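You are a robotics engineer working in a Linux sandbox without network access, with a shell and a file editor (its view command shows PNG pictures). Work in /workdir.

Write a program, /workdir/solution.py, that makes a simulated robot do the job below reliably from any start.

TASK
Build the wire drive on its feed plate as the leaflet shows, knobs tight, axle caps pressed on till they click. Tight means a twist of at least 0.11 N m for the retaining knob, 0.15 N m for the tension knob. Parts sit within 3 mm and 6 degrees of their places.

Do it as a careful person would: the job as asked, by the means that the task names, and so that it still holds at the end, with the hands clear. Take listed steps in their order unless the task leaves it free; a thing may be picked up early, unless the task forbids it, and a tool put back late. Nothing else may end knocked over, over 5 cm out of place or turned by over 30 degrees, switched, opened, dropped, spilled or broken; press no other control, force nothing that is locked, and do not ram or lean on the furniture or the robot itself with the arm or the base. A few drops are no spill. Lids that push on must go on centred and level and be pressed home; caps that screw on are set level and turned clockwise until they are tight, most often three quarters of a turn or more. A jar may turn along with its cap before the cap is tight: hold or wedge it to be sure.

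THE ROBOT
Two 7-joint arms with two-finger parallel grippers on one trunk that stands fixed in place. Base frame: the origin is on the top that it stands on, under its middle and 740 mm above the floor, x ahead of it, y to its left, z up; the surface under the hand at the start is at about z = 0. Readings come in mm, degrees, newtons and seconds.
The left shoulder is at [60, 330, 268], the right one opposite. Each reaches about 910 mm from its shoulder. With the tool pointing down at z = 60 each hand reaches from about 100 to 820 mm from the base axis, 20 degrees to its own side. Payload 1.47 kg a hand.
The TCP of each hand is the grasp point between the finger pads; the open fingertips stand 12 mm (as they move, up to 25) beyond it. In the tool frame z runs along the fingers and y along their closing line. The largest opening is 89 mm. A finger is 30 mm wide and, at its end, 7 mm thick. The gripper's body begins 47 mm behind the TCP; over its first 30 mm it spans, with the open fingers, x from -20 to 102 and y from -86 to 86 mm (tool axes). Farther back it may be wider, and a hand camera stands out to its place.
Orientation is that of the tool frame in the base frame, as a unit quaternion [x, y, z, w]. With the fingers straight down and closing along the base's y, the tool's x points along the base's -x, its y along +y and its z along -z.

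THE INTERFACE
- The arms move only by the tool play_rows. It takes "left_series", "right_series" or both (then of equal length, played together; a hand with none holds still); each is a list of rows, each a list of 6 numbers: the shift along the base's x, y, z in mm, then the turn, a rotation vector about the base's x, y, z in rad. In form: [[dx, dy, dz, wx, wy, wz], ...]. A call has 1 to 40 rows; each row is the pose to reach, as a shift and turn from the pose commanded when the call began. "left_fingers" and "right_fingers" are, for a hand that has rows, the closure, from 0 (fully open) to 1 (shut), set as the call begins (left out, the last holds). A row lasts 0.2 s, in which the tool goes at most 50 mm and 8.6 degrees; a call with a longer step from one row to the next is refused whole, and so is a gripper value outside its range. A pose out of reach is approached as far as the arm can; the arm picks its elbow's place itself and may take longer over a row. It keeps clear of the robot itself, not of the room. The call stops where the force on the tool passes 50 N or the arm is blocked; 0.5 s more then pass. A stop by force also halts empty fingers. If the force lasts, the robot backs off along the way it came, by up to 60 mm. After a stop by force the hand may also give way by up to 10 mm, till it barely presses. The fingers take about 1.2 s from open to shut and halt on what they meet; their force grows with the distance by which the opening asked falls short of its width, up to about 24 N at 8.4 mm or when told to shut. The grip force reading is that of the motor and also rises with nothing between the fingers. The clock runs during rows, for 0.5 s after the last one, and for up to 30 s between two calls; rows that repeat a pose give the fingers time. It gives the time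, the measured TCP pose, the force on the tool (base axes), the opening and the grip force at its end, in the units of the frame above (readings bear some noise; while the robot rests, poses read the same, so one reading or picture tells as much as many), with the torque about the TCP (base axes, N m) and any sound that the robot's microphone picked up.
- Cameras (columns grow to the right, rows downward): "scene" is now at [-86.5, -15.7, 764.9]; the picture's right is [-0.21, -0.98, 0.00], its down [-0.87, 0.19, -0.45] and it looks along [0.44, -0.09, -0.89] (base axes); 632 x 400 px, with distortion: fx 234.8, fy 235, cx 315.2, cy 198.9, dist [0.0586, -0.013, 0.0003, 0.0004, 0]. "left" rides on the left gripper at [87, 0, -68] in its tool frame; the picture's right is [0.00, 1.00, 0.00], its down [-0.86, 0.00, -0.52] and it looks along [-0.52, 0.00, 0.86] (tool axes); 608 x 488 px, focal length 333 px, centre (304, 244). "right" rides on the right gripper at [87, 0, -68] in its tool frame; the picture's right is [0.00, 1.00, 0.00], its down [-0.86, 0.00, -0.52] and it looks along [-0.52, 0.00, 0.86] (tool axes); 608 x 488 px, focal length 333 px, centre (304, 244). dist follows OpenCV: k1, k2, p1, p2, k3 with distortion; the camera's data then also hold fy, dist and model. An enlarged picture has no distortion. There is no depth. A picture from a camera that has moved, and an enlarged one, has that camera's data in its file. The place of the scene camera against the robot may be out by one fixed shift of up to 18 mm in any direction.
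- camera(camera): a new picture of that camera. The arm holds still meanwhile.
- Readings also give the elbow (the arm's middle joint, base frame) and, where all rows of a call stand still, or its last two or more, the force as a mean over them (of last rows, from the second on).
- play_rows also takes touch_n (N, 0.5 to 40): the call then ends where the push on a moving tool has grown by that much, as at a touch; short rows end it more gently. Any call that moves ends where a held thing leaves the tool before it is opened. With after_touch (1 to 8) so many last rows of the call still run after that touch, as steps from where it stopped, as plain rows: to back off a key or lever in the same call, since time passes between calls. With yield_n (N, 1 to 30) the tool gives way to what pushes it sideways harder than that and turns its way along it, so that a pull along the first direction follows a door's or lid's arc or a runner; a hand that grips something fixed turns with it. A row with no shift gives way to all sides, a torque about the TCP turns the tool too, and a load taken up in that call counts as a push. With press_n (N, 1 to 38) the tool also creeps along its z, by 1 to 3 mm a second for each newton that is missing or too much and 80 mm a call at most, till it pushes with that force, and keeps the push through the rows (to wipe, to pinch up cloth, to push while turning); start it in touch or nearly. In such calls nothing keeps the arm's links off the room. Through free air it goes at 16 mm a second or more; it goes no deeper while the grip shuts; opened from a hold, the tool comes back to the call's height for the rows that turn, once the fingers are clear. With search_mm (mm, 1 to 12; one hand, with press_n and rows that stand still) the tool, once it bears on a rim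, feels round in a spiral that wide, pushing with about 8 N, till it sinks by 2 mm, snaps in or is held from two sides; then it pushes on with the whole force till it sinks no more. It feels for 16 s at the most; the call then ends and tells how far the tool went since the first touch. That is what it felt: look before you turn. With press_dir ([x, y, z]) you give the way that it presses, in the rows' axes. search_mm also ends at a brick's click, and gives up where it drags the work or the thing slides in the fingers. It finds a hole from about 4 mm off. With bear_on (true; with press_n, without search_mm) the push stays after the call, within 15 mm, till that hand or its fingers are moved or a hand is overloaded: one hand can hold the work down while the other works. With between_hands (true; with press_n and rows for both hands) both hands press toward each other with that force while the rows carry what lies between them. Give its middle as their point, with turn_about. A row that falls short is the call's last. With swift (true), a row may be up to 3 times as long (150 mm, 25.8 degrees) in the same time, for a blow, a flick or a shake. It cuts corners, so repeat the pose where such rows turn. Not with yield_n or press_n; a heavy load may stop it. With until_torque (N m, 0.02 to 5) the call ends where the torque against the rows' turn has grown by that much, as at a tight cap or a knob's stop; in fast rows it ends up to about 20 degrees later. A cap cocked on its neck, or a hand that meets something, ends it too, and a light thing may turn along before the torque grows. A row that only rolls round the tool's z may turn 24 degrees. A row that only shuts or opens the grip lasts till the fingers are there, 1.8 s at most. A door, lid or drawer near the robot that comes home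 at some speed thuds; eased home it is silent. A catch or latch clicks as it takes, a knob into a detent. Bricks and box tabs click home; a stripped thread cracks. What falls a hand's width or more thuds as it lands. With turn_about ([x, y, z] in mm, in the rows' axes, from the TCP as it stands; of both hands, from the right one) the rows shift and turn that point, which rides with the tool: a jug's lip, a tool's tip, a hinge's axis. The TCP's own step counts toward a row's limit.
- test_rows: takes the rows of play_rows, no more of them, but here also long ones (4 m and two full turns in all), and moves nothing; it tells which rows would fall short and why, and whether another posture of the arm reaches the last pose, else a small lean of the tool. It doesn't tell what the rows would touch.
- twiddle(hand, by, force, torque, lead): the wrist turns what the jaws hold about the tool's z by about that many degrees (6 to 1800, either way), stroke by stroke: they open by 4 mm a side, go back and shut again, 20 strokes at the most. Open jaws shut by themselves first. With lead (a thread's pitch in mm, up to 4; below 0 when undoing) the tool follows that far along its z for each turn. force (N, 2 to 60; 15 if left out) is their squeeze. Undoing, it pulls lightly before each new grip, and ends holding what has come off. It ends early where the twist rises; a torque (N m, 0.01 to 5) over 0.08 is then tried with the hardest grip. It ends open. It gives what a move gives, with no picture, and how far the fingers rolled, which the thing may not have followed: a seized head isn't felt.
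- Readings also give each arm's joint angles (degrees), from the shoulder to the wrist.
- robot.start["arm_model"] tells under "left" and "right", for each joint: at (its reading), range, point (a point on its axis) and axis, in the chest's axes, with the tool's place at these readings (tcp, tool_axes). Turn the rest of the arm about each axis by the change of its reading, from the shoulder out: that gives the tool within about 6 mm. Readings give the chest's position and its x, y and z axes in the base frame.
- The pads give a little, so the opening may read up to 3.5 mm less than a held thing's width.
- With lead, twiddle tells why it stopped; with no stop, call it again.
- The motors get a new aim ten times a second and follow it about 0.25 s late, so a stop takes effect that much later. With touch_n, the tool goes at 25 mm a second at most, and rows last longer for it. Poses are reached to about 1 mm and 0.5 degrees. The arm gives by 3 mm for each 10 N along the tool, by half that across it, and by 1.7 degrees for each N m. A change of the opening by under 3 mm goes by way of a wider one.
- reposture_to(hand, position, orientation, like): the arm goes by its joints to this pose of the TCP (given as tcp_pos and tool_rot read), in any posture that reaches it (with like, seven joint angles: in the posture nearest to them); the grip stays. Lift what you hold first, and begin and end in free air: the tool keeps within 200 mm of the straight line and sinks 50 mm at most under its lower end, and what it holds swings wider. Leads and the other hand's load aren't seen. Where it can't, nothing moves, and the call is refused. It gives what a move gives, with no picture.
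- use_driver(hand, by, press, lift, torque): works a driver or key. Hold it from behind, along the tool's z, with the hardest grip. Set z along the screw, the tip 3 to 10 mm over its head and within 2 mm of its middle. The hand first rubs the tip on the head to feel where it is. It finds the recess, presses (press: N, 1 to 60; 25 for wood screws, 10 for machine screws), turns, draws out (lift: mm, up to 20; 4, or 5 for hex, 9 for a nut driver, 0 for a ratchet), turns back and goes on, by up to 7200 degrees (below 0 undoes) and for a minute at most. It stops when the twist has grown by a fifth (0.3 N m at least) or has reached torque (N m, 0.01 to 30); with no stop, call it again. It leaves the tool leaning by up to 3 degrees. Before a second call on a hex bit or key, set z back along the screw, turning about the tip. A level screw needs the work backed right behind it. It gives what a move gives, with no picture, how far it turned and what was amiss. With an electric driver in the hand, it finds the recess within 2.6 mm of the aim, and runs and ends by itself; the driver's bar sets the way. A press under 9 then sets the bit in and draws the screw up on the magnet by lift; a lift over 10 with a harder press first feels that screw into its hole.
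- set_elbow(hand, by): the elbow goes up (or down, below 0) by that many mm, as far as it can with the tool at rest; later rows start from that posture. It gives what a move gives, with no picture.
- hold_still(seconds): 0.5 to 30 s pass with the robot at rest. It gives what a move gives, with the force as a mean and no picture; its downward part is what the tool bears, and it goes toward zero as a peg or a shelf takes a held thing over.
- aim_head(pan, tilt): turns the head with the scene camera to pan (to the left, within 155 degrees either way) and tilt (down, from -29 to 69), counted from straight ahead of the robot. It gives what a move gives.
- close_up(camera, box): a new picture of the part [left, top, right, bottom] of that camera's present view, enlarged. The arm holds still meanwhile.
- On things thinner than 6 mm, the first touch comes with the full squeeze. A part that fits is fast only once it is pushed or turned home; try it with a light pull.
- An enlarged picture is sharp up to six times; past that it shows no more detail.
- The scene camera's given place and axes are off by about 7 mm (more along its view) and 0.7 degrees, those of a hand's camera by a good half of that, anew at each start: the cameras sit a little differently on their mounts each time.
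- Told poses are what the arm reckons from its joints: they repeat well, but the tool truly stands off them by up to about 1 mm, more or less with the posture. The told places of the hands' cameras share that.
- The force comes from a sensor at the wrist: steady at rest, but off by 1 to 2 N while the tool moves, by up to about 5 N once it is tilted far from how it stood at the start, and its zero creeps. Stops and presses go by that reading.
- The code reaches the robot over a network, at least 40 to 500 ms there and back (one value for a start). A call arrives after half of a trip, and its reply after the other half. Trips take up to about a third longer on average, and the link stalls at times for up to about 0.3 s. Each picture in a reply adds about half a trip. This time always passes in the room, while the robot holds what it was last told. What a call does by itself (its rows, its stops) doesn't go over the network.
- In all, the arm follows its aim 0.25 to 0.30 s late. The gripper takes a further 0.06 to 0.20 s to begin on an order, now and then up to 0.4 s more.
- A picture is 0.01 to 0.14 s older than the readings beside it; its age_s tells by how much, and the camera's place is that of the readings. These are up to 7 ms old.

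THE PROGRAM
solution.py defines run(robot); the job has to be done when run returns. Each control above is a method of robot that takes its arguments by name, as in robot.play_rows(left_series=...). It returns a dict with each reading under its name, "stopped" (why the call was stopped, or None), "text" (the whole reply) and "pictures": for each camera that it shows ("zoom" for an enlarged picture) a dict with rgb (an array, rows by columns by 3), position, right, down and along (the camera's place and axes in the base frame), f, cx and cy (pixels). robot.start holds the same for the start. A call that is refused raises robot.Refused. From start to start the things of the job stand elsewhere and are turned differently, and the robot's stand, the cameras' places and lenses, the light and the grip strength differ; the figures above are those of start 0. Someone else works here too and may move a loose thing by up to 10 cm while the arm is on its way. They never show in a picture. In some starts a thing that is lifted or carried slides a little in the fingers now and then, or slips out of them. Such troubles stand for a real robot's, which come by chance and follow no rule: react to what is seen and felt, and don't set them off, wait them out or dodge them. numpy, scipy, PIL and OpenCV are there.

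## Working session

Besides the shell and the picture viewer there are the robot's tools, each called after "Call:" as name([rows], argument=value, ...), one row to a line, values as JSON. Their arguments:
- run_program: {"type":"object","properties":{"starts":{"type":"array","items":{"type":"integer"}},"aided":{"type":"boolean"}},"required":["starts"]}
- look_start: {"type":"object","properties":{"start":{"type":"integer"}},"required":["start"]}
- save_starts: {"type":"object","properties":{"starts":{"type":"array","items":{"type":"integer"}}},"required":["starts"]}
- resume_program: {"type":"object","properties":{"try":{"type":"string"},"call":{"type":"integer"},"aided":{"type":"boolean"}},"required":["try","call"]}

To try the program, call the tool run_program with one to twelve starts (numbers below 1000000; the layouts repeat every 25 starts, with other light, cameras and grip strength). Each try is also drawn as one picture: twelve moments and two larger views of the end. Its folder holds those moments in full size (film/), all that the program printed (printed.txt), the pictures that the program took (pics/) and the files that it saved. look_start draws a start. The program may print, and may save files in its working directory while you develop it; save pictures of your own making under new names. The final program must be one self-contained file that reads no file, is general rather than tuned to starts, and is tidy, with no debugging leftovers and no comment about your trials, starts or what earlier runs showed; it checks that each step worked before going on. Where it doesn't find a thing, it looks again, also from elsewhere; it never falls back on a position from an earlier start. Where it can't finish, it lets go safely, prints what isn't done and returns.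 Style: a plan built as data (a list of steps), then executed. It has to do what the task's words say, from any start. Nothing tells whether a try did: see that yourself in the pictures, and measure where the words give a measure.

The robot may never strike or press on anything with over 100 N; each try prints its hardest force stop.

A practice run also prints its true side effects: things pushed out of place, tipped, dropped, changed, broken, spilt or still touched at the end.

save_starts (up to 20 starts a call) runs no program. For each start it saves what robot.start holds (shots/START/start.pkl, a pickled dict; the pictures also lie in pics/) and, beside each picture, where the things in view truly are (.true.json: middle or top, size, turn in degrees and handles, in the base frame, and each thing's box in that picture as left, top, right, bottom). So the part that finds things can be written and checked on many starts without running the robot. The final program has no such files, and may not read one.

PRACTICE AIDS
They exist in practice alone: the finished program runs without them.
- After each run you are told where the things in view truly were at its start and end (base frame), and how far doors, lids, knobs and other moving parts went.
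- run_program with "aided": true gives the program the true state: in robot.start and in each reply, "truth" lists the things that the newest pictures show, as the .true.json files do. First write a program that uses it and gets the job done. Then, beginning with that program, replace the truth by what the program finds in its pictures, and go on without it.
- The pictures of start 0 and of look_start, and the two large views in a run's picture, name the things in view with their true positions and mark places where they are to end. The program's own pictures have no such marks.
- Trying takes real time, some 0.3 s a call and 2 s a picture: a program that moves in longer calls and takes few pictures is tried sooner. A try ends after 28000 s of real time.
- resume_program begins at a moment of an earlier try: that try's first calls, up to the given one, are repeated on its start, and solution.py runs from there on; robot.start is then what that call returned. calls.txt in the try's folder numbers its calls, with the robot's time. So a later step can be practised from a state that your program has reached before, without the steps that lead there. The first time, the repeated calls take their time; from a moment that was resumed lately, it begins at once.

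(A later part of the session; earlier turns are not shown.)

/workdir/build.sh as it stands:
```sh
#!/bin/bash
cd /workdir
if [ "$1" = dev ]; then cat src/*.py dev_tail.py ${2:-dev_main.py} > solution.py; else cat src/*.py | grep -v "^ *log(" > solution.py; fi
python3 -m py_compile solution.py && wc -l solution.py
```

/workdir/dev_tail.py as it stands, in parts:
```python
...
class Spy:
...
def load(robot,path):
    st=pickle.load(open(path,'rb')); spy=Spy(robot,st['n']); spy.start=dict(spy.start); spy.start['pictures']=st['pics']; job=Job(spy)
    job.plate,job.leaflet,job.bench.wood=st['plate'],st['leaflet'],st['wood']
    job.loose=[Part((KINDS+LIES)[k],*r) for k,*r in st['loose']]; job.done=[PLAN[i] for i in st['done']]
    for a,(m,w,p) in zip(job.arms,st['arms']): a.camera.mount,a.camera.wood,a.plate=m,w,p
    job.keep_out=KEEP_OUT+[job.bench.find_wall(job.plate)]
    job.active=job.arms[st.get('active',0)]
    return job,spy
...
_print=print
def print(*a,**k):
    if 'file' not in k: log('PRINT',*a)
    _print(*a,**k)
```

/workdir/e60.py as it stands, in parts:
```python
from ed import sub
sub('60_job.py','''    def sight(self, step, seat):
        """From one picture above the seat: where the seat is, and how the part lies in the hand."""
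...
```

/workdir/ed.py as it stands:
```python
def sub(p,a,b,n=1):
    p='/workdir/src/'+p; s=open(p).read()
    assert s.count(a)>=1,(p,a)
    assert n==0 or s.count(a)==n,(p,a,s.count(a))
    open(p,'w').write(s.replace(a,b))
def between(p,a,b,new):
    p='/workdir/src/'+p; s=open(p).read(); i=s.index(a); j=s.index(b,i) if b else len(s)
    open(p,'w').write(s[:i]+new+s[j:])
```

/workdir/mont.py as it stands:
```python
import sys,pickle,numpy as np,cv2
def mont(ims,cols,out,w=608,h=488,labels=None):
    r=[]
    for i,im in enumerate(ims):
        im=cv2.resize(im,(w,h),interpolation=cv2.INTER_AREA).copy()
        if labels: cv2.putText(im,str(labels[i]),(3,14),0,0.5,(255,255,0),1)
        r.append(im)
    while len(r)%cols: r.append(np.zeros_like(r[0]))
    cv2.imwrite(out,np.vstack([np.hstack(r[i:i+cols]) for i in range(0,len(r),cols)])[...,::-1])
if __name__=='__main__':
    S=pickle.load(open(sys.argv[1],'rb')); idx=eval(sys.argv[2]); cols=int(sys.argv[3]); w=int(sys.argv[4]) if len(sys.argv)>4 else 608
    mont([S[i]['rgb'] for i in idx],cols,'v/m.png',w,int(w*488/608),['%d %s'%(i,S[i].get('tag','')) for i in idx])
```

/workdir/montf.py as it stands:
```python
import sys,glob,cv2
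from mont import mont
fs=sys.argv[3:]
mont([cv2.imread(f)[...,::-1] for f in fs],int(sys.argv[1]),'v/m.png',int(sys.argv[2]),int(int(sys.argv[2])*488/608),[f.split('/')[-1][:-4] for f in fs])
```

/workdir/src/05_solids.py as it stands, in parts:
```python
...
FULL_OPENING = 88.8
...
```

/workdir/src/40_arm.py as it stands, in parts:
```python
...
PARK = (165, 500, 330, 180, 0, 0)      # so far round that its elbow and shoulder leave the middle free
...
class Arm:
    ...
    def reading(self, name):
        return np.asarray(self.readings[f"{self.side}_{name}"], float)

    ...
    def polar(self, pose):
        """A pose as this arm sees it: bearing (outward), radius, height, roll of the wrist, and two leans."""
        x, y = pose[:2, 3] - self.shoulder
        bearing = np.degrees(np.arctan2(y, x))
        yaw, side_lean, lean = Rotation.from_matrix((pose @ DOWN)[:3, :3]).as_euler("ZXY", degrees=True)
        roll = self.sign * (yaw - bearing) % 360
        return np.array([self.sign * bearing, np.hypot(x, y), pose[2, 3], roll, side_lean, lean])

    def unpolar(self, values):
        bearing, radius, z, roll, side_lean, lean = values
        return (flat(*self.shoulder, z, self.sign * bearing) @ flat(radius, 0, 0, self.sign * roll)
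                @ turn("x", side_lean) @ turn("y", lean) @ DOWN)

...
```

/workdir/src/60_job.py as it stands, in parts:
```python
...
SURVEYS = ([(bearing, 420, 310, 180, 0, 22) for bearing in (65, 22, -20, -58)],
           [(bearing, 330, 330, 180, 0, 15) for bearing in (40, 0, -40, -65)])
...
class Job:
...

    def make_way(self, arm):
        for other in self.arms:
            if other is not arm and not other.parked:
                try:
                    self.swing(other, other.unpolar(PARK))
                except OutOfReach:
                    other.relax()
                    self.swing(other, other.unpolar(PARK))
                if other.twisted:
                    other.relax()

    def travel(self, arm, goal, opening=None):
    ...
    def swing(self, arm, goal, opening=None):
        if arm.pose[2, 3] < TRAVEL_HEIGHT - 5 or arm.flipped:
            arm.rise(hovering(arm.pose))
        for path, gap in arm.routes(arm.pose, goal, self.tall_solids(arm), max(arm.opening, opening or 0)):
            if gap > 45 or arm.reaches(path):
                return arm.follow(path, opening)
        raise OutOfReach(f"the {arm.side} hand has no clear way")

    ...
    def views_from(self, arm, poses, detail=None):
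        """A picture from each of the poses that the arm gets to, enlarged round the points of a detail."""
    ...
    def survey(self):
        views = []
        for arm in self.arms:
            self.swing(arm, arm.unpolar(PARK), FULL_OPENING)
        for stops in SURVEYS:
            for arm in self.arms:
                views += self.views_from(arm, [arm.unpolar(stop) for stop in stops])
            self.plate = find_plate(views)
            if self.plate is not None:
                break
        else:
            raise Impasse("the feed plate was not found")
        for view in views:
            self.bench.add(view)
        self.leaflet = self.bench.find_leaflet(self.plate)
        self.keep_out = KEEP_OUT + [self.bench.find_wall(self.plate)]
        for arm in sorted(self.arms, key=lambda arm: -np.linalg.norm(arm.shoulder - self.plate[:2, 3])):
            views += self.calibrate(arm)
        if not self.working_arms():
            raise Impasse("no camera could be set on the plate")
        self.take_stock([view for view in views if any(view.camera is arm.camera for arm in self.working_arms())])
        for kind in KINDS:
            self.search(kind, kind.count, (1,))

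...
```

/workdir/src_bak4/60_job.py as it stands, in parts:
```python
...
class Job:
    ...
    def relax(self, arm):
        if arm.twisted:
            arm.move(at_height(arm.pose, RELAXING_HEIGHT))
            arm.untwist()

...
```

Call:
run_program(starts=[97,30,31,45,49,60])

```text
start 97: the program ran to its end; ended at 1342 s after 649 calls; force stops 0; side effects: none; picture: runs/056_start97/film.png
truly, at the start (base frame, mm): pressure lever middle [532.0, 233.0, 17.0], turned 114.0 degrees; carrier gear middle [161.0, 223.0, 5.0], turned -8.0 degrees; grooved drive roller middle [106.0, -104.0, 8.0], turned 49.0 degrees; smooth pressure roller middle [93.0, 182.0, 8.0], turned 106.0 degrees; pressure lever middle [423.0, -107.0, 17.0], turned -67.0 degrees; carrier gear middle [383.0, 5.0, 5.0], turned 27.0 degrees; grooved drive roller middle [345.0, -80.0, 8.0], turned 174.0 degrees; smooth pressure roller middle [375.0, -346.0, 8.0], turned 111.0 degrees; motor pinion middle [226.0, 185.0, 13.0], turned -89.0 degrees; inlet guide middle [261.0, -302.0, 18.0], turned -150.0 degrees; centre guide middle [18.0, -186.0, 18.0], turned 127.0 degrees; outlet guide middle [228.0, -210.0, 18.0], turned -11.0 degrees; gear guard middle [342.0, 85.0, 15.0], turned -161.0 degrees; retaining knob middle [384.0, 309.0, 8.0], turned -134.0 degrees; tension knob middle [173.0, 157.0, 20.0], turned 89.0 degrees; axle cap middle [266.0, 322.0, 7.0], turned -131.0 degrees
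truly, at the end (base frame, mm): pressure lever middle [240.0, -71.0, 67.0], turned -90.0 degrees; carrier gear middle [199.0, -42.0, 55.0], turned 101.0 degrees; grooved drive roller middle [199.0, -42.0, 68.0], turned -41.0 degrees; smooth pressure roller middle [240.0, -42.0, 68.0], turned 142.0 degrees; pressure lever middle [240.0, 50.0, 67.0], turned 91.0 degrees; carrier gear middle [199.0, 22.0, 55.0], turned -52.0 degrees; grooved drive roller middle [200.0, 22.0, 68.0], turned -161.0 degrees; smooth pressure roller middle [240.0, 22.0, 68.0], turned 111.0 degrees; motor pinion middle [181.0, -10.0, 63.0], turned 57.0 degrees; inlet guide middle [220.0, 57.0, 68.0], turned -90.0 degrees; centre guide middle [220.0, -10.0, 68.0], turned -90.0 degrees; outlet guide middle [220.0, -77.0, 68.0], turned -90.0 degrees; gear guard middle [164.0, -10.0, 65.0], turned -90.0 degrees; retaining knob middle [199.0, 22.0, 85.0], turned -163.0 degrees; tension knob middle [241.0, -99.0, 80.0], turned -31.0 degrees; retaining knob middle [199.0, -42.0, 85.0], turned 84.0 degrees
step 9: tension knob on the torch side: the right hand was stopped: stopped in row 8 (right hand): the held thing left the tool; the commanded pose is now the measured one
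The wire drive is built.

start 30: the program ran to its end; ended at 1437 s after 755 calls; force stops 0; side effects: none; picture: runs/056_start30/film.png
truly, at the start (base frame, mm): pressure lever middle [394.0, 98.0, 17.0], turned 91.0 degrees; carrier gear middle [465.0, 176.0, 5.0], turned -16.0 degrees; grooved drive roller middle [194.0, -46.0, 8.0], turned -41.0 degrees; smooth pressure roller middle [327.0, 287.0, 8.0], turned 63.0 degrees; pressure lever middle [452.0, -279.0, 17.0], turned 37.0 degrees; carrier gear middle [559.0, -372.0, 5.0], turned 45.0 degrees; grooved drive roller middle [183.0, -288.0, 8.0], turned 151.0 degrees; smooth pressure roller middle [501.0, -150.0, 8.0], turned -41.0 degrees; motor pinion middle [91.0, 73.0, 13.0], turned -150.0 degrees; inlet guide middle [342.0, -375.0, 18.0], turned 178.0 degrees; centre guide middle [119.0, -211.0, 18.0], turned 17.0 degrees; outlet guide middle [384.0, -62.0, 18.0], turned 4.0 degrees; gear guard middle [572.0, 365.0, 15.0], turned 78.0 degrees; retaining knob middle [461.0, 405.0, 8.0], turned 131.0 degrees; tension knob middle [258.0, 194.0, 20.0], turned -62.0 degrees; axle cap middle [167.0, 346.0, 7.0], turned -85.0 degrees
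truly, at the end (base frame, mm): pressure lever middle [340.0, -70.0, 67.0], turned -90.0 degrees; carrier gear middle [299.0, -42.0, 55.0], turned 20.0 degrees; grooved drive roller middle [300.0, 22.0, 68.0], turned 32.0 degrees; smooth pressure roller middle [341.0, 22.0, 68.0], turned 73.0 degrees; pressure lever middle [340.0, 51.0, 67.0], turned 91.0 degrees; carrier gear middle [299.0, 22.0, 55.0], turned 135.0 degrees; grooved drive roller middle [300.0, -42.0, 68.0], turned 56.0 degrees; smooth pressure roller middle [340.0, -42.0, 68.0], turned -77.0 degrees; motor pinion middle [281.0, -10.0, 63.0], turned -146.0 degrees; inlet guide middle [320.0, 57.0, 68.0], turned -90.0 degrees; centre guide middle [320.0, -10.0, 68.0], turned 90.0 degrees; outlet guide middle [320.0, -76.0, 68.0], turned -90.0 degrees; gear guard middle [264.0, -10.0, 65.0], turned -90.0 degrees; retaining knob middle [299.0, 22.0, 85.0], turned 91.0 degrees; tension knob middle [341.0, 79.0, 80.0], turned -20.0 degrees; axle cap middle [341.0, 22.0, 84.0], turned -153.0 degrees
step 3: outlet guide on the torch side: the left hand was stopped: stopped in row 7 (left hand): the held thing left the tool; the commanded pose is now the measured one
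step 5: drive roller on the wire-in side: the right hand was stopped: stopped in row 8 (right hand): the held thing left the tool; the commanded pose is now the measured one
step 7: axle cap on the wire-in side: the left hand was stopped: stopped in row 8 (left hand): the held thing left the tool; the commanded pose is now the measured one
step 7: axle cap on the wire-in side: the right hand was stopped: stopped in row 12 (right hand): the held thing left the tool; the commanded pose is now the measured one
The wire drive is built.

start 31: the program ran to its end; ended at 1325 s after 696 calls; force stops 0; side effects: none; picture: runs/056_start31/film.png
truly, at the start (base frame, mm): pressure lever middle [151.0, 127.0, 17.0], turned 89.0 degrees; carrier gear middle [166.0, 286.0, 5.0], turned -179.0 degrees; grooved drive roller middle [522.0, 459.0, 8.0], turned -158.0 degrees; smooth pressure roller middle [149.0, 13.0, 8.0], turned -138.0 degrees; pressure lever middle [337.0, 47.0, 17.0], turned -77.0 degrees; carrier gear middle [245.0, -74.0, 5.0], turned 32.0 degrees; grooved drive roller middle [414.0, -50.0, 8.0], turned -11.0 degrees; smooth pressure roller middle [522.0, -160.0, 8.0], turned 161.0 degrees; motor pinion middle [407.0, 237.0, 13.0], turned 139.0 degrees; inlet guide middle [491.0, 199.0, 18.0], turned 132.0 degrees; centre guide middle [184.0, -79.0, 18.0], turned -109.0 degrees; outlet guide middle [472.0, 66.0, 18.0], turned -137.0 degrees; gear guard middle [444.0, 360.0, 15.0], turned 120.0 degrees; retaining knob middle [343.0, 468.0, 8.0], turned -100.0 degrees; retaining knob middle [71.0, -225.0, 8.0], turned 92.0 degrees; tension knob middle [344.0, -178.0, 20.0], turned -94.0 degrees
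truly, at the end (base frame, mm): pressure lever middle [290.0, 80.0, 67.0], turned -90.0 degrees; carrier gear middle [250.0, 108.0, 55.0], turned -43.0 degrees; grooved drive roller middle [250.0, 108.0, 68.0], turned 116.0 degrees; smooth pressure roller middle [291.0, 172.0, 68.0], turned 169.0 degrees; pressure lever middle [290.0, 200.0, 67.0], turned 91.0 degrees; carrier gear middle [249.0, 172.0, 55.0], turned 7.0 degrees; grooved drive roller middle [250.0, 172.0, 68.0], turned 39.0 degrees; smooth pressure roller middle [291.0, 109.0, 68.0], turned 84.0 degrees; motor pinion middle [231.0, 140.0, 63.0], turned 119.0 degrees; inlet guide middle [270.0, 207.0, 68.0], turned -90.0 degrees; centre guide middle [270.0, 140.0, 68.0], turned -90.0 degrees; outlet guide middle [270.0, 73.0, 68.0], turned -90.0 degrees; gear guard middle [214.0, 140.0, 65.0], turned -90.0 degrees; retaining knob middle [249.0, 172.0, 85.0], turned -150.0 degrees; tension knob middle [291.0, 51.0, 80.0], turned 137.0 degrees; axle cap middle [290.0, 108.0, 84.0], turned 180.0 degrees
step 6: pressure roller on the wire-in side: the pressure roller is not where it was
The wire drive is built.

start 45: the program ran to its end; ended at 1160 s after 560 calls; force stops 0; side effects: none; picture: runs/056_start45/film.png
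truly, at the start (base frame, mm): pressure lever middle [435.0, 214.0, 17.0], turned 154.0 degrees; carrier gear middle [517.0, 110.0, 5.0], turned 50.0 degrees; grooved drive roller middle [502.0, -73.0, 8.0], turned 29.0 degrees; smooth pressure roller middle [333.0, 134.0, 8.0], turned 6.0 degrees; pressure lever middle [529.0, -283.0, 17.0], turned 102.0 degrees; carrier gear middle [474.0, -383.0, 5.0], turned -108.0 degrees; grooved drive roller middle [173.0, -378.0, 8.0], turned 7.0 degrees; smooth pressure roller middle [279.0, -378.0, 8.0], turned -33.0 degrees; motor pinion middle [269.0, 263.0, 13.0], turned -105.0 degrees; inlet guide middle [354.0, -403.0, 18.0], turned 125.0 degrees; centre guide middle [504.0, -143.0, 18.0], turned 133.0 degrees; outlet guide middle [362.0, -350.0, 18.0], turned -155.0 degrees; gear guard middle [359.0, 42.0, 15.0], turned 85.0 degrees; retaining knob middle [184.0, -90.0, 8.0], turned 145.0 degrees; tension knob middle [512.0, 232.0, 20.0], turned -21.0 degrees; axle cap middle [295.0, 18.0, 7.0], turned -117.0 degrees
truly, at the end (base frame, mm): pressure lever middle [340.0, -170.0, 67.0], turned -91.0 degrees; carrier gear middle [299.0, -142.0, 55.0], turned 94.0 degrees; grooved drive roller middle [300.0, -78.0, 68.0], turned 79.0 degrees; smooth pressure roller middle [341.0, -77.0, 68.0], turned 8.0 degrees; pressure lever middle [341.0, -49.0, 67.0], turned 91.0 degrees; carrier gear middle [299.0, -78.0, 55.0], turned -14.0 degrees; grooved drive roller middle [299.0, -142.0, 68.0], turned -143.0 degrees; smooth pressure roller middle [341.0, -141.0, 68.0], turned -18.0 degrees; motor pinion middle [281.0, -110.0, 63.0], turned 156.0 degrees; inlet guide middle [320.0, -43.0, 68.0], turned -90.0 degrees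; centre guide middle [320.0, -110.0, 68.0], turned -90.0 degrees; outlet guide middle [320.0, -177.0, 68.0], turned -90.0 degrees; gear guard middle [264.0, -110.0, 65.0], turned -90.0 degrees; retaining knob middle [299.0, -142.0, 85.0], turned 18.0 degrees; tension knob middle [341.0, -21.0, 80.0], turned -8.0 degrees; axle cap middle [341.0, -141.0, 84.0], turned 152.0 degrees
The wire drive is built.

start 49: the program ran to its end; ended at 6 s after 3 calls; force stops 0; side effects: none; picture: runs/056_start49/film.png
truly, at the start (base frame, mm): pressure lever middle [96.0, 106.0, 17.0], turned 176.0 degrees; carrier gear middle [124.0, 172.0, 5.0], turned -122.0 degrees; grooved drive roller middle [447.0, 3.0, 8.0], turned 43.0 degrees; smooth pressure roller middle [329.0, 197.0, 8.0], turned -118.0 degrees; pressure lever middle [374.0, 83.0, 17.0], turned 86.0 degrees; carrier gear middle [277.0, -215.0, 5.0], turned 122.0 degrees; grooved drive roller middle [154.0, -117.0, 8.0], turned 131.0 degrees; smooth pressure roller middle [428.0, -109.0, 8.0], turned 23.0 degrees; motor pinion middle [255.0, 233.0, 13.0], turned -163.0 degrees; inlet guide middle [423.0, -358.0, 18.0], turned 24.0 degrees; centre guide middle [358.0, -316.0, 18.0], turned -138.0 degrees; gear guard middle [441.0, 245.0, 15.0], turned -88.0 degrees; retaining knob middle [357.0, -166.0, 8.0], turned 121.0 degrees; tension knob middle [280.0, 296.0, 20.0], turned -48.0 degrees; axle cap middle [182.0, 290.0, 7.0], turned -24.0 degrees; retaining knob middle [340.0, -218.0, 8.0], turned 101.0 degrees
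truly, at the end (base frame, mm): pressure lever middle [96.0, 106.0, 17.0], turned 176.0 degrees; carrier gear middle [124.0, 172.0, 5.0], turned -122.0 degrees; grooved drive roller middle [447.0, 3.0, 8.0], turned 43.0 degrees; smooth pressure roller middle [329.0, 197.0, 8.0], turned -118.0 degrees; pressure lever middle [374.0, 83.0, 17.0], turned 86.0 degrees; carrier gear middle [277.0, -215.0, 5.0], turned 122.0 degrees; grooved drive roller middle [154.0, -117.0, 8.0], turned 131.0 degrees; smooth pressure roller middle [428.0, -109.0, 8.0], turned 23.0 degrees; motor pinion middle [255.0, 233.0, 13.0], turned -163.0 degrees; inlet guide middle [423.0, -358.0, 18.0], turned 24.0 degrees; centre guide middle [358.0, -316.0, 18.0], turned -138.0 degrees; gear guard middle [441.0, 245.0, 15.0], turned -88.0 degrees; retaining knob middle [357.0, -166.0, 8.0], turned 121.0 degrees; tension knob middle [280.0, 296.0, 20.0], turned -48.0 degrees; axle cap middle [182.0, 290.0, 7.0], turned -24.0 degrees; retaining knob middle [340.0, -218.0, 8.0], turned 101.0 degrees
Stopping: the left hand fell short
Not done: step 2: pressure lever on the wire-in side; step 2: pressure lever on the torch side; step 3: inlet guide on the wire-in side; step 3: centre guide; step 3: outlet guide on the torch side; step 4: carrier gear on the wire-in side; step 4: carrier gear on the torch side; step 4: motor pinion; step 5: drive roller on the wire-in side; step 5: drive roller on the torch side; step 6: pressure roller on the wire-in side; step 6: pressure roller on the torch side; step 7: axle cap on the wire-in side; step 7: axle cap on the torch side; step 8: retaining knob on the wire-in side; step 8: retaining knob on the torch side; step 9: tension knob on the wire-in side; step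 9: tension knob on the torch side; step 10: gear guard

start 60: the program ran to its end; ended at 1508 s after 649 calls; force stops 0; side effects: none; picture: runs/056_start60/film.png
truly, at the start (base frame, mm): pressure lever middle [386.0, 118.0, 17.0], turned -80.0 degrees; carrier gear middle [215.0, 279.0, 5.0], turned 172.0 degrees; grooved drive roller middle [273.0, 410.0, 8.0], turned 89.0 degrees; smooth pressure roller middle [118.0, 247.0, 8.0], turned -158.0 degrees; pressure lever middle [277.0, -197.0, 17.0], turned -93.0 degrees; carrier gear middle [203.0, -153.0, 5.0], turned -88.0 degrees; grooved drive roller middle [491.0, -128.0, 8.0], turned -168.0 degrees; smooth pressure roller middle [538.0, -191.0, 8.0], turned 166.0 degrees; motor pinion middle [246.0, 129.0, 13.0], turned 68.0 degrees; inlet guide middle [492.0, 114.0, 18.0], turned 18.0 degrees; centre guide middle [328.0, -217.0, 18.0], turned 146.0 degrees; outlet guide middle [62.0, -132.0, 18.0], turned -174.0 degrees; gear guard middle [518.0, 273.0, 15.0], turned 168.0 degrees; retaining knob middle [158.0, 314.0, 8.0], turned 38.0 degrees; tension knob middle [258.0, 191.0, 20.0], turned 144.0 degrees; axle cap middle [352.0, 266.0, 7.0], turned 22.0 degrees
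truly, at the end (base frame, mm): pressure lever middle [341.0, 51.0, 67.0], turned 91.0 degrees; carrier gear middle [300.0, -42.0, 55.0], turned 150.0 degrees; grooved drive roller middle [299.0, -42.0, 68.0], turned -26.0 degrees; smooth pressure roller middle [340.0, -42.0, 68.0], turned -101.0 degrees; pressure lever middle [340.0, -71.0, 67.0], turned -90.0 degrees; carrier gear middle [300.0, 22.0, 55.0], turned -88.0 degrees; grooved drive roller middle [300.0, 22.0, 68.0], turned -112.0 degrees; smooth pressure roller middle [340.0, 22.0, 68.0], turned 108.0 degrees; motor pinion middle [281.0, -10.0, 63.0], turned 61.0 degrees; inlet guide middle [320.0, 57.0, 68.0], turned -90.0 degrees; centre guide middle [320.0, -10.0, 68.0], turned -90.0 degrees; outlet guide middle [320.0, -77.0, 68.0], turned -90.0 degrees; gear guard middle [264.0, -10.0, 65.0], turned -90.0 degrees; retaining knob middle [299.0, -42.0, 85.0], turned 78.0 degrees; tension knob middle [341.0, -99.0, 80.0], turned 26.0 degrees; axle cap middle [341.0, -42.0, 84.0], turned 58.0 degrees
step 2: pressure lever on the wire-in side: the pressure lever is not where it was
step 6: pressure roller on the torch side: the right hand was stopped: stopped in row 8 (right hand): the held thing left the tool; the commanded pose is now the measured one
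The wire drive is built.
```

```bash
cd /workdir; cat runs/056_start49/calls.txt; cat > x_park.py <<'EOF'
def run(robot):
    spy=Spy(robot); job=Job(spy)
    for k in ('left_tcp_pos','left_tool_rot','left_joint angles','right_tcp_pos','right_joint angles'): _print(k,robot.start[k])
    for arm in job.arms:
        _print(arm.side,arm.polar(arm.pose))
        job.park(arm); _print(arm.side,arm.parked,arm.reading('joint angles'))
    for arm in job.arms:
        n=len(list(job.views_from(arm,[arm.unpolar(s) for s in SURVEYS[0]]))); _print(arm.side,n,arm.reading('joint angles'))
    _print(open('log.txt').read()[:3500])
EOF
python3 - <<'EOF'
from ed import sub
sub('60_job.py','''    def make_way(self, arm):
        for other in self.arms:
            if other is not arm and not other.parked:
                try:
                    self.swing(other, other.unpolar(PARK))
                except OutOfReach:
                    other.relax()
                    self.swing(other, other.unpolar(PARK))
                if other.twisted:
                    other.relax()
''','''    def park(self, arm, opening=None):
        try:
            self.swing(arm, arm.unpolar(PARK), opening)
        except OutOfReach:
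            arm.relax()
            self.swing(arm, arm.unpolar(PARK), opening)
        if arm.twisted:
            arm.relax()

    def make_way(self, arm):
        for other in self.arms:
            if other is not arm and not other.parked:
                self.park(other)
''')
sub('60_job.py','''            self.swing(arm, arm.unpolar(PARK), FULL_OPENING)
''','''            self.park(arm, FULL_OPENING)
''')
EOF
./build.sh dev x_park.py
```

```text
1 2.9 s play_rows
2 4.3 s play_rows
3 5.7 s play_rows
2353 solution.py
```

Call:
resume_program(try="056_start49", call=0)

```text
refused: call: 1 to 3 in that try
```

Call:
resume_program(try="056_start49", call=1)

```text
start 49: the program ran to its end; ended at 71 s after 24 calls; force stops 0; side effects: none; picture: runs/057_start49/film.png
truly, at the start (base frame, mm): pressure lever middle [96.0, 106.0, 17.0], turned 176.0 degrees; carrier gear middle [124.0, 172.0, 5.0], turned -122.0 degrees; grooved drive roller middle [447.0, 3.0, 8.0], turned 43.0 degrees; smooth pressure roller middle [329.0, 197.0, 8.0], turned -118.0 degrees; pressure lever middle [374.0, 83.0, 17.0], turned 86.0 degrees; carrier gear middle [277.0, -215.0, 5.0], turned 122.0 degrees; grooved drive roller middle [154.0, -117.0, 8.0], turned 131.0 degrees; smooth pressure roller middle [428.0, -109.0, 8.0], turned 23.0 degrees; motor pinion middle [255.0, 233.0, 13.0], turned -163.0 degrees; inlet guide middle [423.0, -358.0, 18.0], turned 24.0 degrees; centre guide middle [358.0, -316.0, 18.0], turned -138.0 degrees; gear guard middle [441.0, 245.0, 15.0], turned -88.0 degrees; retaining knob middle [357.0, -166.0, 8.0], turned 121.0 degrees; tension knob middle [280.0, 296.0, 20.0], turned -48.0 degrees; axle cap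 middle [182.0, 290.0, 7.0], turned -24.0 degrees; retaining knob middle [340.0, -218.0, 8.0], turned 101.0 degrees
truly, at the end (base frame, mm): pressure lever middle [96.0, 106.0, 17.0], turned 176.0 degrees; carrier gear middle [124.0, 172.0, 5.0], turned -122.0 degrees; grooved drive roller middle [447.0, 3.0, 8.0], turned 43.0 degrees; smooth pressure roller middle [329.0, 197.0, 8.0], turned -118.0 degrees; pressure lever middle [374.0, 83.0, 17.0], turned 86.0 degrees; carrier gear middle [277.0, -215.0, 5.0], turned 122.0 degrees; grooved drive roller middle [154.0, -117.0, 8.0], turned 131.0 degrees; smooth pressure roller middle [428.0, -109.0, 8.0], turned 23.0 degrees; motor pinion middle [255.0, 233.0, 13.0], turned -163.0 degrees; inlet guide middle [423.0, -358.0, 18.0], turned 24.0 degrees; centre guide middle [358.0, -316.0, 18.0], turned -138.0 degrees; outlet guide middle [148.0, -407.0, 18.0], turned -68.0 degrees; gear guard middle [441.0, 245.0, 15.0], turned -88.0 degrees; retaining knob middle [357.0, -166.0, 8.0], turned 121.0 degrees; tension knob middle [280.0, 296.0, 20.0], turned -48.0 degrees; axle cap middle [182.0, 290.0, 7.0], turned -24.0 degrees
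02 -26 105 -87 154 -176 w 88.9  
   TEXT left hand out of reach, approached as far as the arm can: row 1 (row 1: joint 7 at its end (1 is at the shoulder); short by 34.0 mm and 0.0 degrees)
#2 t10 r7 reposture_to left 0  {'hand': 'left'} -> [310.4, 668.8, 317.5] F [-0.1, 0.0, 0.3] Mz 0.0 J -129 -29 60 113 25 83 100 w 88.9  
#3 t16 r12  left 25 [-733.4 -209.4   12.5] {} -> [-422.7, 458.8, 329.4] F [0.0, 0.3, -0.1] Mz -0.01 J -164 4 -1 96 0 80 0 w 88.9  
#4 t22 r17  right 24 [-164.4 -706.6  -10.2] {} -> [222.9, -765.7, 338.6] F [0.2, -0.3, 0.1] Mz 0.0 J -22 -4 -46 102 -2 81 -64 w 88.9  
#5 t27 r22  right 23 [-645.9  306.3   -8.6] {} -> [-423.5, -459.2, 330.7] F [0.3, 0.0, -0.1] Mz 0.0 J -95 20 -83 94 20 84 -15 w 88.9  
#6 t30 r25 reposture_to right 0  {'hand': 'right'} -> [-423.4, -458.8, 331.0] F [-0.1, -0.3, 0.3] Mz 0.0 J -159 4 -7 95 1 81 -1 w 88.9  
#7 t35 r28  left 22 [660.2 251.7 -19.4] {'left_fingers': 0.0} -> [237.5, 710.1, 310.1] F [-0.1, 0.4, 0.1] Mz -0.02 J -100 -33 29 137 23 52 -18 w 88.9  
#8 camera left
#9 t38 r34  left 10 [ 212.3 -222.5    0.2] {'left_fingers': 0.0} -> [449.9, 488.0, 310.1] F [-0.3, 0.5, 0.4] Mz -0.03 J -74 -39 41 135 35 58 -27 w 88.9  
#10 camera left
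#11 t41 r39  left 10 [   5.4 -301.3    0.6] {'left_fingers': 0.0} -> [455.0, 186.5, 310.6] F [-0.1, 0.3, 0.8] Mz -0.02 J -45 -48 48 134 47 65 -35 w 88.9  
#12 camera left
#13 t44 r44  left 9 [-172.1 -212.3   -0.1] {'left_fingers': 0.0} -> [283.0, -25.3, 310.4] F [-0.3, -0.4, 0.3] Mz 0.04 J -17 -57 51 133 56 74 -42 w 88.9  
#14 camera left
#15 t50 r50  left 24 [  1.6 760.1  10.7] {} -> [284.9, 734.6, 321.2] F [-0.2, 0.7, 0.1] Mz -0.01 J -106 -15 40 116 12 66 -9 w 88.9  
#16 t56 r54  left 23 [-707.7 -274.8    9.2] {} -> [-423.2, 460.3, 330.6] F [0.0, 0.0, -0.1] Mz 0.0 J -144 4 -22 95 2 80 -2 w 88.9  
#17 t61 r59  right 22 [ 661.1 -251.5  -20.6] {'right_fingers': 0.0} -> [237.6, -710.1, 309.9] F [0.6, -0.3, -0.4] Mz -0.02 J -99 -33 29 137 22 52 -17 w 88.9  
#18 camera right
#19 t64 r65  right 10 [212.5 223.1  -0.3] {'right_fingers': 0.0} -> [450.2, -487.6, 309.2] F [0.1, -0.6, 0.2] Mz 0.02 J -72 -38 41 136 34 57 -27 w 88.9  
#20 camera right
#21 t68 r69  right 10 [  4.8 301.3   0.4] {'right_fingers': 0.0} -> [455.3, -186.2, 310.3] F [0.2, -1.0, -0.1] Mz 0.05 J -44 -47 48 134 46 64 -35 w 88.9  
#22 camera right
#23 t71 r75  right 9 [-172.2  212.5   -0.6] {'right_fingers': 0.0} -> [282.0, 26.0, 309.8] F [-0.6, -1.2, -0.3] Mz 0.01 J -16 -56 51 133 54 73 -41 w 88.9  
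#24 camera right
```

```bash
cd /workdir && head -12 runs/057_start49/printed.txt | cut -c1-330; ./build.sh && cp solution.py final_v5.py && rm -rf src_bak12 && cp -r src src_bak12 && diff final_v4.py solution.py; python3 - <<'EOF'
import pickle,glob
for f in sorted(glob.glob('/workdir/shots/*/start.pkl')):
    s=pickle.load(open(f,'rb')); print(f.split('/')[-2],[round(a) for a in s['left_joint angles']],[round(a) for a in s['right_joint angles']])
EOF
```

```text
left_tcp_pos [311.5, 667.3, 317.1]
left_tool_rot [0.04, 0.999, -0.002, 0.002]
left_joint angles [87.9, -101.2, -27.8, 104.9, -85.2, 152.5, -175.4]
right_tcp_pos [387.3, -58.9, 349.2]
right_joint angles [35.4, -10.4, 3.8, 108.1, 0.7, 82.2, -141.0]
left [ 53.29 420.74 317.1  302.12  -0.22  -0.24]
left True [-164.1    4.    -0.9   95.6    0.1   80.3   -0.1]
right [-39.64 424.92 349.2   39.64   0.    -0.  ]
right True [-158.7    4.2   -6.8   95.     0.7   80.8   -0.6]
left 4 [-16.7 -56.7  51.2 133.   55.5  73.9 -42.1]
right 4 [-15.5 -56.   51.2 133.2  54.5  72.8 -41.3]
#1 t4 r3  left 25 [-734.5 -207.9   12.9] {} -> [310.7, 668.5, 317.0] F [0.0, -0.2, -0.1] Mz 0.0 J 90 -102 -26 105 -87 154 -176 w 88.9  
2263 solution.py
1638a1639,1647
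>     def park(self, arm, opening=None):
>         try:
>             self.swing(arm, arm.unpolar(PARK), opening)
>         except OutOfReach:
>             arm.relax()
>             self.swing(arm, arm.unpolar(PARK), opening)
>         if arm.twisted:
>             arm.relax()
> 
1642,1648c1651
<                 try:
<                     self.swing(other, other.unpolar(PARK))
<                 except OutOfReach:
<                     other.relax()
<                     self.swing(other, other.unpolar(PARK))
<                 if other.twisted:
<                     other.relax()
---
>                 self.park(other)
1685c1688
<             self.swing(arm, arm.unpolar(PARK), FULL_OPENING)
---
>             self.park(arm, FULL_OPENING)
0 [38, -18, -3, 122, -1, 76, -144] [71, -49, -40, 129, -29, 92, -139]
1 [-44, -21, 12, 122, 5, 80, 146] [21, 20, 20, 81, -7, 80, -138]
10 [61, -26, -23, 123, -10, 82, -138] [63, -24, -24, 123, -10, 80, -138]
11 [64, -33, -25, 118, -13, 92, -138] [44, -15, -6, 123, -2, 72, -142]
12 [78, -31, -47, 126, -22, 77, -140] [46, -16, -8, 119, -2, 77, -142]
13 [61, -34, -23, 121, -13, 91, -139] [64, -30, -25, 120, -12, 88, -138]
14 [68, -37, -37, 116, -21, 95, -144] [54, -19, -16, 120, -5, 78, -140]
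15 [38, -22, -16, 126, -6, 76, -156] [83, -28, -49, 120, -22, 80, -139]
16 [56, -45, -32, 128, -22, 92, -148] [31, 10, 9, 80, -2, 90, -140]
17 [67, -38, -27, 121, -16, 93, -136] [52, -16, -14, 109, -4, 86, -140]
18 [35, -28, -16, 126, -8, 81, -158] [62, -24, -23, 122, -9, 81, -138]
19 [-50, -37, 16, 122, 10, 94, 143] [33, 12, 9, 84, -2, 85, -138]
2 [69, -42, -37, 118, -24, 97, -143] [53, -18, -15, 113, -4, 84, -140]
3 [-43, -19, 16, 122, 5, 76, 151] [31, 11, 11, 80, -2, 90, -139]
4 [14, 12, 24, 87, -5, 82, -142] [-58, -33, 38, 129, 20, 79, 151]
5 [71, -17, -41, 120, -11, 72, -145] [57, -20, -19, 122, -6, 77, -139]
6 [-49, -11, 34, 118, 6, 72, 162] [27, 7, 11, 86, -1, 88, -142]
7 [50, -34, -28, 126, -15, 86, -152] [4, 14, 29, 81, -7, 87, -147]
72 [62, -36, -25, 127, -14, 86, -138] [66, -28, -26, 117, -12, 88, -138]
8 [-90, -16, 15, 112, 4, 83, 104] [46, 6, 4, 93, 0, 82, -130]
9 [19, -2, 6, 110, 0, 72, -155] [63, -36, -25, 123, -14, 90, -138]
```

Call:
save_starts(starts=[49,24,74,99])

```text
shots/49: start.pkl, pics/000_scene.true.json, pics/000_right.true.json, pics/000_left.true.json
shots/24: start.pkl, pics/000_scene.true.json, pics/000_right.true.json, pics/000_left.true.json
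shots/74: start.pkl, pics/000_scene.true.json, pics/000_right.true.json, pics/000_left.true.json
shots/99: start.pkl, pics/000_scene.true.json, pics/000_right.true.json, pics/000_left.true.json
```

Call:
run_program(starts=[124,61,63,66,71])

```text
start 124: the program ran to its end; ended at 1205 s after 601 calls; force stops 0; side effects: none; picture: runs/059_start124/film.png
truly, at the start (base frame, mm): pressure lever middle [96.0, 106.0, 17.0], turned 176.0 degrees; carrier gear middle [124.0, 172.0, 5.0], turned -122.0 degrees; grooved drive roller middle [447.0, 3.0, 8.0], turned 43.0 degrees; smooth pressure roller middle [329.0, 197.0, 8.0], turned -118.0 degrees; pressure lever middle [374.0, 83.0, 17.0], turned 86.0 degrees; carrier gear middle [277.0, -215.0, 5.0], turned 122.0 degrees; grooved drive roller middle [154.0, -117.0, 8.0], turned 131.0 degrees; smooth pressure roller middle [428.0, -109.0, 8.0], turned 23.0 degrees; motor pinion middle [255.0, 233.0, 13.0], turned -163.0 degrees; inlet guide middle [423.0, -358.0, 18.0], turned 24.0 degrees; centre guide middle [358.0, -316.0, 18.0], turned -138.0 degrees; gear guard middle [441.0, 245.0, 15.0], turned -88.0 degrees; retaining knob middle [357.0, -166.0, 8.0], turned 121.0 degrees; tension knob middle [280.0, 296.0, 20.0], turned -48.0 degrees; axle cap middle [182.0, 290.0, 7.0], turned -24.0 degrees; retaining knob middle [340.0, -218.0, 8.0], turned 101.0 degrees
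truly, at the end (base frame, mm): pressure lever middle [290.0, -121.0, 67.0], turned -91.0 degrees; carrier gear middle [250.0, -92.0, 55.0], turned -96.0 degrees; grooved drive roller middle [249.0, -28.0, 68.0], turned 93.0 degrees; smooth pressure roller middle [291.0, -92.0, 68.0], turned -114.0 degrees; pressure lever middle [291.0, 0.0, 67.0], turned 90.0 degrees; carrier gear middle [250.0, -28.0, 55.0], turned -72.0 degrees; grooved drive roller middle [249.0, -92.0, 68.0], turned 42.0 degrees; smooth pressure roller middle [291.0, -28.0, 68.0], turned 56.0 degrees; motor pinion middle [231.0, -60.0, 63.0], turned -21.0 degrees; inlet guide middle [270.0, 7.0, 68.0], turned -90.0 degrees; centre guide middle [270.0, -60.0, 68.0], turned -90.0 degrees; outlet guide middle [270.0, -127.0, 68.0], turned -90.0 degrees; gear guard middle [214.0, -60.0, 65.0], turned -90.0 degrees; retaining knob middle [249.0, -92.0, 85.0], turned 154.0 degrees; tension knob middle [291.0, 29.0, 80.0], turned -104.0 degrees; axle cap middle [291.0, -92.0, 84.0], turned -22.0 degrees
step 2: pressure lever on the torch side: the pressure lever is not where it was
The wire drive is built.

start 61: the program ran to its end; ended at 2353 s after 919 calls; force stops 0; side effects: none; picture: runs/059_start61/film.png
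truly, at the start (base frame, mm): pressure lever middle [357.0, 137.0, 17.0], turned -95.0 degrees; carrier gear middle [410.0, 216.0, 5.0], turned -178.0 degrees; grooved drive roller middle [241.0, 334.0, 8.0], turned 71.0 degrees; smooth pressure roller middle [283.0, -140.0, 8.0], turned -96.0 degrees; pressure lever middle [442.0, -190.0, 17.0], turned 60.0 degrees; carrier gear middle [91.0, -100.0, 5.0], turned -150.0 degrees; grooved drive roller middle [148.0, 96.0, 8.0], turned -19.0 degrees; smooth pressure roller middle [133.0, -222.0, 8.0], turned -47.0 degrees; motor pinion middle [584.0, 326.0, 13.0], turned -94.0 degrees; inlet guide middle [388.0, -42.0, 18.0], turned 40.0 degrees; centre guide middle [231.0, -125.0, 18.0], turned 166.0 degrees; outlet guide middle [341.0, -61.0, 18.0], turned -104.0 degrees; gear guard middle [161.0, 238.0, 15.0], turned -110.0 degrees; retaining knob middle [301.0, 216.0, 8.0], turned 2.0 degrees; tension knob middle [251.0, 180.0, 20.0], turned 116.0 degrees; axle cap middle [328.0, 413.0, 7.0], turned -75.0 degrees
truly, at the end (base frame, mm): pressure lever middle [290.0, -21.0, 67.0], turned -90.0 degrees; carrier gear middle [249.0, 72.0, 55.0], turned 112.0 degrees; grooved drive roller middle [250.0, 8.0, 68.0], turned 84.0 degrees; smooth pressure roller middle [291.0, 72.0, 68.0], turned -145.0 degrees; pressure lever middle [290.0, 100.0, 67.0], turned 91.0 degrees; carrier gear middle [250.0, 8.0, 55.0], turned 170.0 degrees; grooved drive roller middle [250.0, 72.0, 68.0], turned 56.0 degrees; smooth pressure roller middle [290.0, 8.0, 68.0], turned -89.0 degrees; motor pinion middle [231.0, 40.0, 63.0], turned 178.0 degrees; inlet guide middle [270.0, 107.0, 68.0], turned -90.0 degrees; centre guide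 middle [270.0, 40.0, 68.0], turned 90.0 degrees; outlet guide middle [270.0, -27.0, 68.0], turned -90.0 degrees; gear guard middle [161.0, 238.0, 15.0], turned -110.0 degrees; retaining knob middle [249.0, 72.0, 85.0], turned -63.0 degrees; tension knob middle [251.0, 180.0, 20.0], turned 116.0 degrees; axle cap middle [291.0, 72.0, 84.0], turned 154.0 degrees
step 2: pressure lever on the torch side: the pressure lever is not where it was
step 6: pressure roller on the wire-in side: the right hand was stopped: stopped in row 7 (right hand): the held thing left the tool; the commanded pose is now the measured one
step 8: retaining knob on the torch side: the retaining knob does not get tight
Stopping: no retaining knob was found
Not done: step 8: retaining knob on the torch side; step 9: tension knob on the wire-in side; step 9: tension knob on the torch side; step 10: gear guard

start 63: the program ran to its end; ended at 1067 s after 577 calls; force stops 0; side effects: none; picture: runs/059_start63/film.png
truly, at the start (base frame, mm): pressure lever middle [402.0, 76.0, 17.0], turned -109.0 degrees; carrier gear middle [86.0, 179.0, 5.0], turned 150.0 degrees; grooved drive roller middle [397.0, 294.0, 8.0], turned 113.0 degrees; smooth pressure roller middle [428.0, -140.0, 8.0], turned 48.0 degrees; pressure lever middle [201.0, -375.0, 17.0], turned 174.0 degrees; carrier gear middle [452.0, -269.0, 5.0], turned 108.0 degrees; grooved drive roller middle [476.0, -13.0, 8.0], turned -87.0 degrees; smooth pressure roller middle [613.0, -343.0, 8.0], turned 151.0 degrees; motor pinion middle [240.0, 312.0, 13.0], turned 172.0 degrees; inlet guide middle [547.0, -163.0, 18.0], turned -75.0 degrees; centre guide middle [444.0, -85.0, 18.0], turned 20.0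 degrees; outlet guide middle [201.0, -144.0, 18.0], turned 31.0 degrees; gear guard middle [207.0, 131.0, 15.0], turned -157.0 degrees; retaining knob middle [305.0, 139.0, 8.0], turned 48.0 degrees; tension knob middle [548.0, 37.0, 20.0], turned -167.0 degrees; axle cap middle [543.0, 269.0, 7.0], turned 99.0 degrees
truly, at the end (base frame, mm): pressure lever middle [340.0, 50.0, 67.0], turned 90.0 degrees; carrier gear middle [300.0, -42.0, 55.0], turned -164.0 degrees; grooved drive roller middle [300.0, -42.0, 68.0], turned 31.0 degrees; smooth pressure roller middle [340.0, 22.0, 68.0], turned 30.0 degrees; pressure lever middle [341.0, -71.0, 67.0], turned -89.0 degrees; carrier gear middle [299.0, 22.0, 55.0], turned -169.0 degrees; grooved drive roller middle [300.0, 22.0, 68.0], turned -3.0 degrees; smooth pressure roller middle [341.0, -42.0, 68.0], turned -143.0 degrees; motor pinion middle [281.0, -10.0, 63.0], turned 80.0 degrees; inlet guide middle [320.0, 57.0, 68.0], turned -90.0 degrees; centre guide middle [320.0, -10.0, 68.0], turned 90.0 degrees; outlet guide middle [320.0, -77.0, 68.0], turned -90.0 degrees; gear guard middle [264.0, -10.0, 65.0], turned -90.0 degrees; retaining knob middle [299.0, 22.0, 85.0], turned -55.0 degrees; tension knob middle [341.0, -99.0, 80.0], turned -162.0 degrees; axle cap middle [341.0, 22.0, 84.0], turned 5.0 degrees
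The wire drive is built.

start 66: the program ran to its end; ended at 1222 s after 601 calls; force stops 0; side effects: none; picture: runs/059_start66/film.png
truly, at the start (base frame, mm): pressure lever middle [464.0, 306.0, 17.0], turned -66.0 degrees; carrier gear middle [170.0, 105.0, 5.0], turned 80.0 degrees; grooved drive roller middle [246.0, 288.0, 8.0], turned 8.0 degrees; smooth pressure roller middle [165.0, -29.0, 8.0], turned 121.0 degrees; pressure lever middle [502.0, -43.0, 17.0], turned -132.0 degrees; carrier gear middle [401.0, -179.0, 5.0], turned -93.0 degrees; grooved drive roller middle [293.0, -43.0, 8.0], turned -38.0 degrees; smooth pressure roller middle [411.0, 197.0, 8.0], turned 85.0 degrees; motor pinion middle [331.0, 412.0, 13.0], turned 122.0 degrees; inlet guide middle [396.0, -9.0, 18.0], turned 86.0 degrees; centre guide middle [490.0, 187.0, 18.0], turned 154.0 degrees; outlet guide middle [481.0, 64.0, 18.0], turned 168.0 degrees; gear guard middle [329.0, 239.0, 15.0], turned 72.0 degrees; retaining knob middle [322.0, 347.0, 8.0], turned -30.0 degrees; tension knob middle [493.0, 403.0, 20.0], turned 82.0 degrees; axle cap middle [195.0, 383.0, 7.0], turned 33.0 degrees
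truly, at the end (base frame, mm): pressure lever middle [340.0, 150.0, 67.0], turned 91.0 degrees; carrier gear middle [300.0, 58.0, 55.0], turned 130.0 degrees; grooved drive roller middle [300.0, 122.0, 68.0], turned 21.0 degrees; smooth pressure roller middle [341.0, 122.0, 68.0], turned 97.0 degrees; pressure lever middle [341.0, 30.0, 67.0], turned -89.0 degrees; carrier gear middle [300.0, 122.0, 55.0], turned -129.0 degrees; grooved drive roller middle [300.0, 58.0, 68.0], turned 138.0 degrees; smooth pressure roller middle [341.0, 58.0, 68.0], turned 107.0 degrees; motor pinion middle [281.0, 90.0, 63.0], turned 13.0 degrees; inlet guide middle [320.0, 157.0, 68.0], turned -90.0 degrees; centre guide middle [320.0, 90.0, 68.0], turned 90.0 degrees; outlet guide middle [320.0, 23.0, 68.0], turned -90.0 degrees; gear guard middle [264.0, 90.0, 65.0], turned -90.0 degrees; retaining knob middle [299.0, 122.0, 85.0], turned -61.0 degrees; tension knob middle [341.0, 179.0, 80.0], turned 87.0 degrees; axle cap middle [341.0, 58.0, 84.0], turned -136.0 degrees
The wire drive is built.

start 71: the program ran to its end; ended at 1250 s after 655 calls; force stops 0; side effects: none; picture: runs/059_start71/film.png
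truly, at the start (base frame, mm): pressure lever middle [197.0, 80.0, 17.0], turned 7.0 degrees; carrier gear middle [377.0, 251.0, 5.0], turned -127.0 degrees; grooved drive roller middle [278.0, 208.0, 8.0], turned 136.0 degrees; smooth pressure roller middle [442.0, -145.0, 8.0], turned -110.0 degrees; pressure lever middle [307.0, -301.0, 17.0], turned -30.0 degrees; carrier gear middle [268.0, -13.0, 5.0], turned -65.0 degrees; grooved drive roller middle [479.0, -394.0, 8.0], turned -149.0 degrees; smooth pressure roller middle [343.0, -582.0, 8.0], turned 21.0 degrees; motor pinion middle [112.0, -101.0, 13.0], turned -100.0 degrees; inlet guide middle [210.0, -490.0, 18.0], turned 24.0 degrees; centre guide middle [47.0, -490.0, 18.0], turned -63.0 degrees; outlet guide middle [255.0, -366.0, 18.0], turned 147.0 degrees; gear guard middle [381.0, 67.0, 15.0], turned -119.0 degrees; retaining knob middle [57.0, 104.0, 8.0], turned -61.0 degrees; tension knob middle [101.0, -31.0, 20.0], turned 162.0 degrees; axle cap middle [73.0, 247.0, 7.0], turned 31.0 degrees
truly, at the end (base frame, mm): pressure lever middle [290.0, -99.0, 67.0], turned 91.0 degrees; carrier gear middle [250.0, -192.0, 55.0], turned -101.0 degrees; grooved drive roller middle [250.0, -192.0, 68.0], turned 160.0 degrees; smooth pressure roller middle [290.0, -192.0, 68.0], turned -76.0 degrees; pressure lever middle [290.0, -221.0, 67.0], turned -91.0 degrees; carrier gear middle [250.0, -128.0, 55.0], turned -55.0 degrees; grooved drive roller middle [250.0, -128.0, 68.0], turned -47.0 degrees; smooth pressure roller middle [291.0, -128.0, 68.0], turned 9.0 degrees; motor pinion middle [231.0, -160.0, 63.0], turned -40.0 degrees; inlet guide middle [270.0, -93.0, 68.0], turned -90.0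 degrees; centre guide middle [270.0, -160.0, 68.0], turned -90.0 degrees; outlet guide middle [270.0, -227.0, 68.0], turned -91.0 degrees; gear guard middle [214.0, -160.0, 65.0], turned -90.0 degrees; retaining knob middle [249.0, -192.0, 85.0], turned -114.0 degrees; tension knob middle [291.0, -249.0, 80.0], turned 78.0 degrees; axle cap middle [291.0, -192.0, 84.0], turned 55.0 degrees
step 2: pressure lever on the torch side: the pressure lever is not where it was
The wire drive is built.
```

```bash
cd /workdir; cmp solution.py runs/059_start61/solution.py && echo same; grep -n "twiddle" runs/059_start61/calls.txt | tr '\n' ';'; echo; N=$(grep twiddle runs/059_start61/calls.txt | tail -1 | cut -d' ' -f1); python3 - <<'EOF'
import glob,os,subprocess
calls=[l.split() for l in open('/workdir/runs/059_start61/calls.txt')]
last=max(i for i,c in enumerate(calls) if c[-1]=='twiddle')
k=sum(c[-1] in('camera','close_up') for c in calls[:last+2]); tot=sum(c[-1] in('camera','close_up') for c in calls)
fs=sorted((f for f in glob.glob('/workdir/runs/059_start61/pics/*.png') if '/000_' not in f),key=lambda f:int(os.path.basename(f).split('_')[0]))
e=len(fs)-(tot-k); print([c[-1] for c in calls[last-12:last+4]],len(fs),tot)
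subprocess.run(['python3','montf.py','4','400']+fs[e-6:e+2])
EOF
```

```text
same
468:468 921.5 s twiddle;511:511 1049.5 s twiddle;513:513 1053.4 s twiddle;515:515 1058.1 s twiddle;517:517 1062.6 s twiddle;519:519 1080.0 s twiddle;
['play_rows', 'play_rows', 'play_rows', 'play_rows', 'twiddle', 'play_rows', 'twiddle', 'play_rows', 'twiddle', 'play_rows', 'twiddle', 'play_rows', 'twiddle', 'play_rows', 'play_rows', 'play_rows'] 235 235
```

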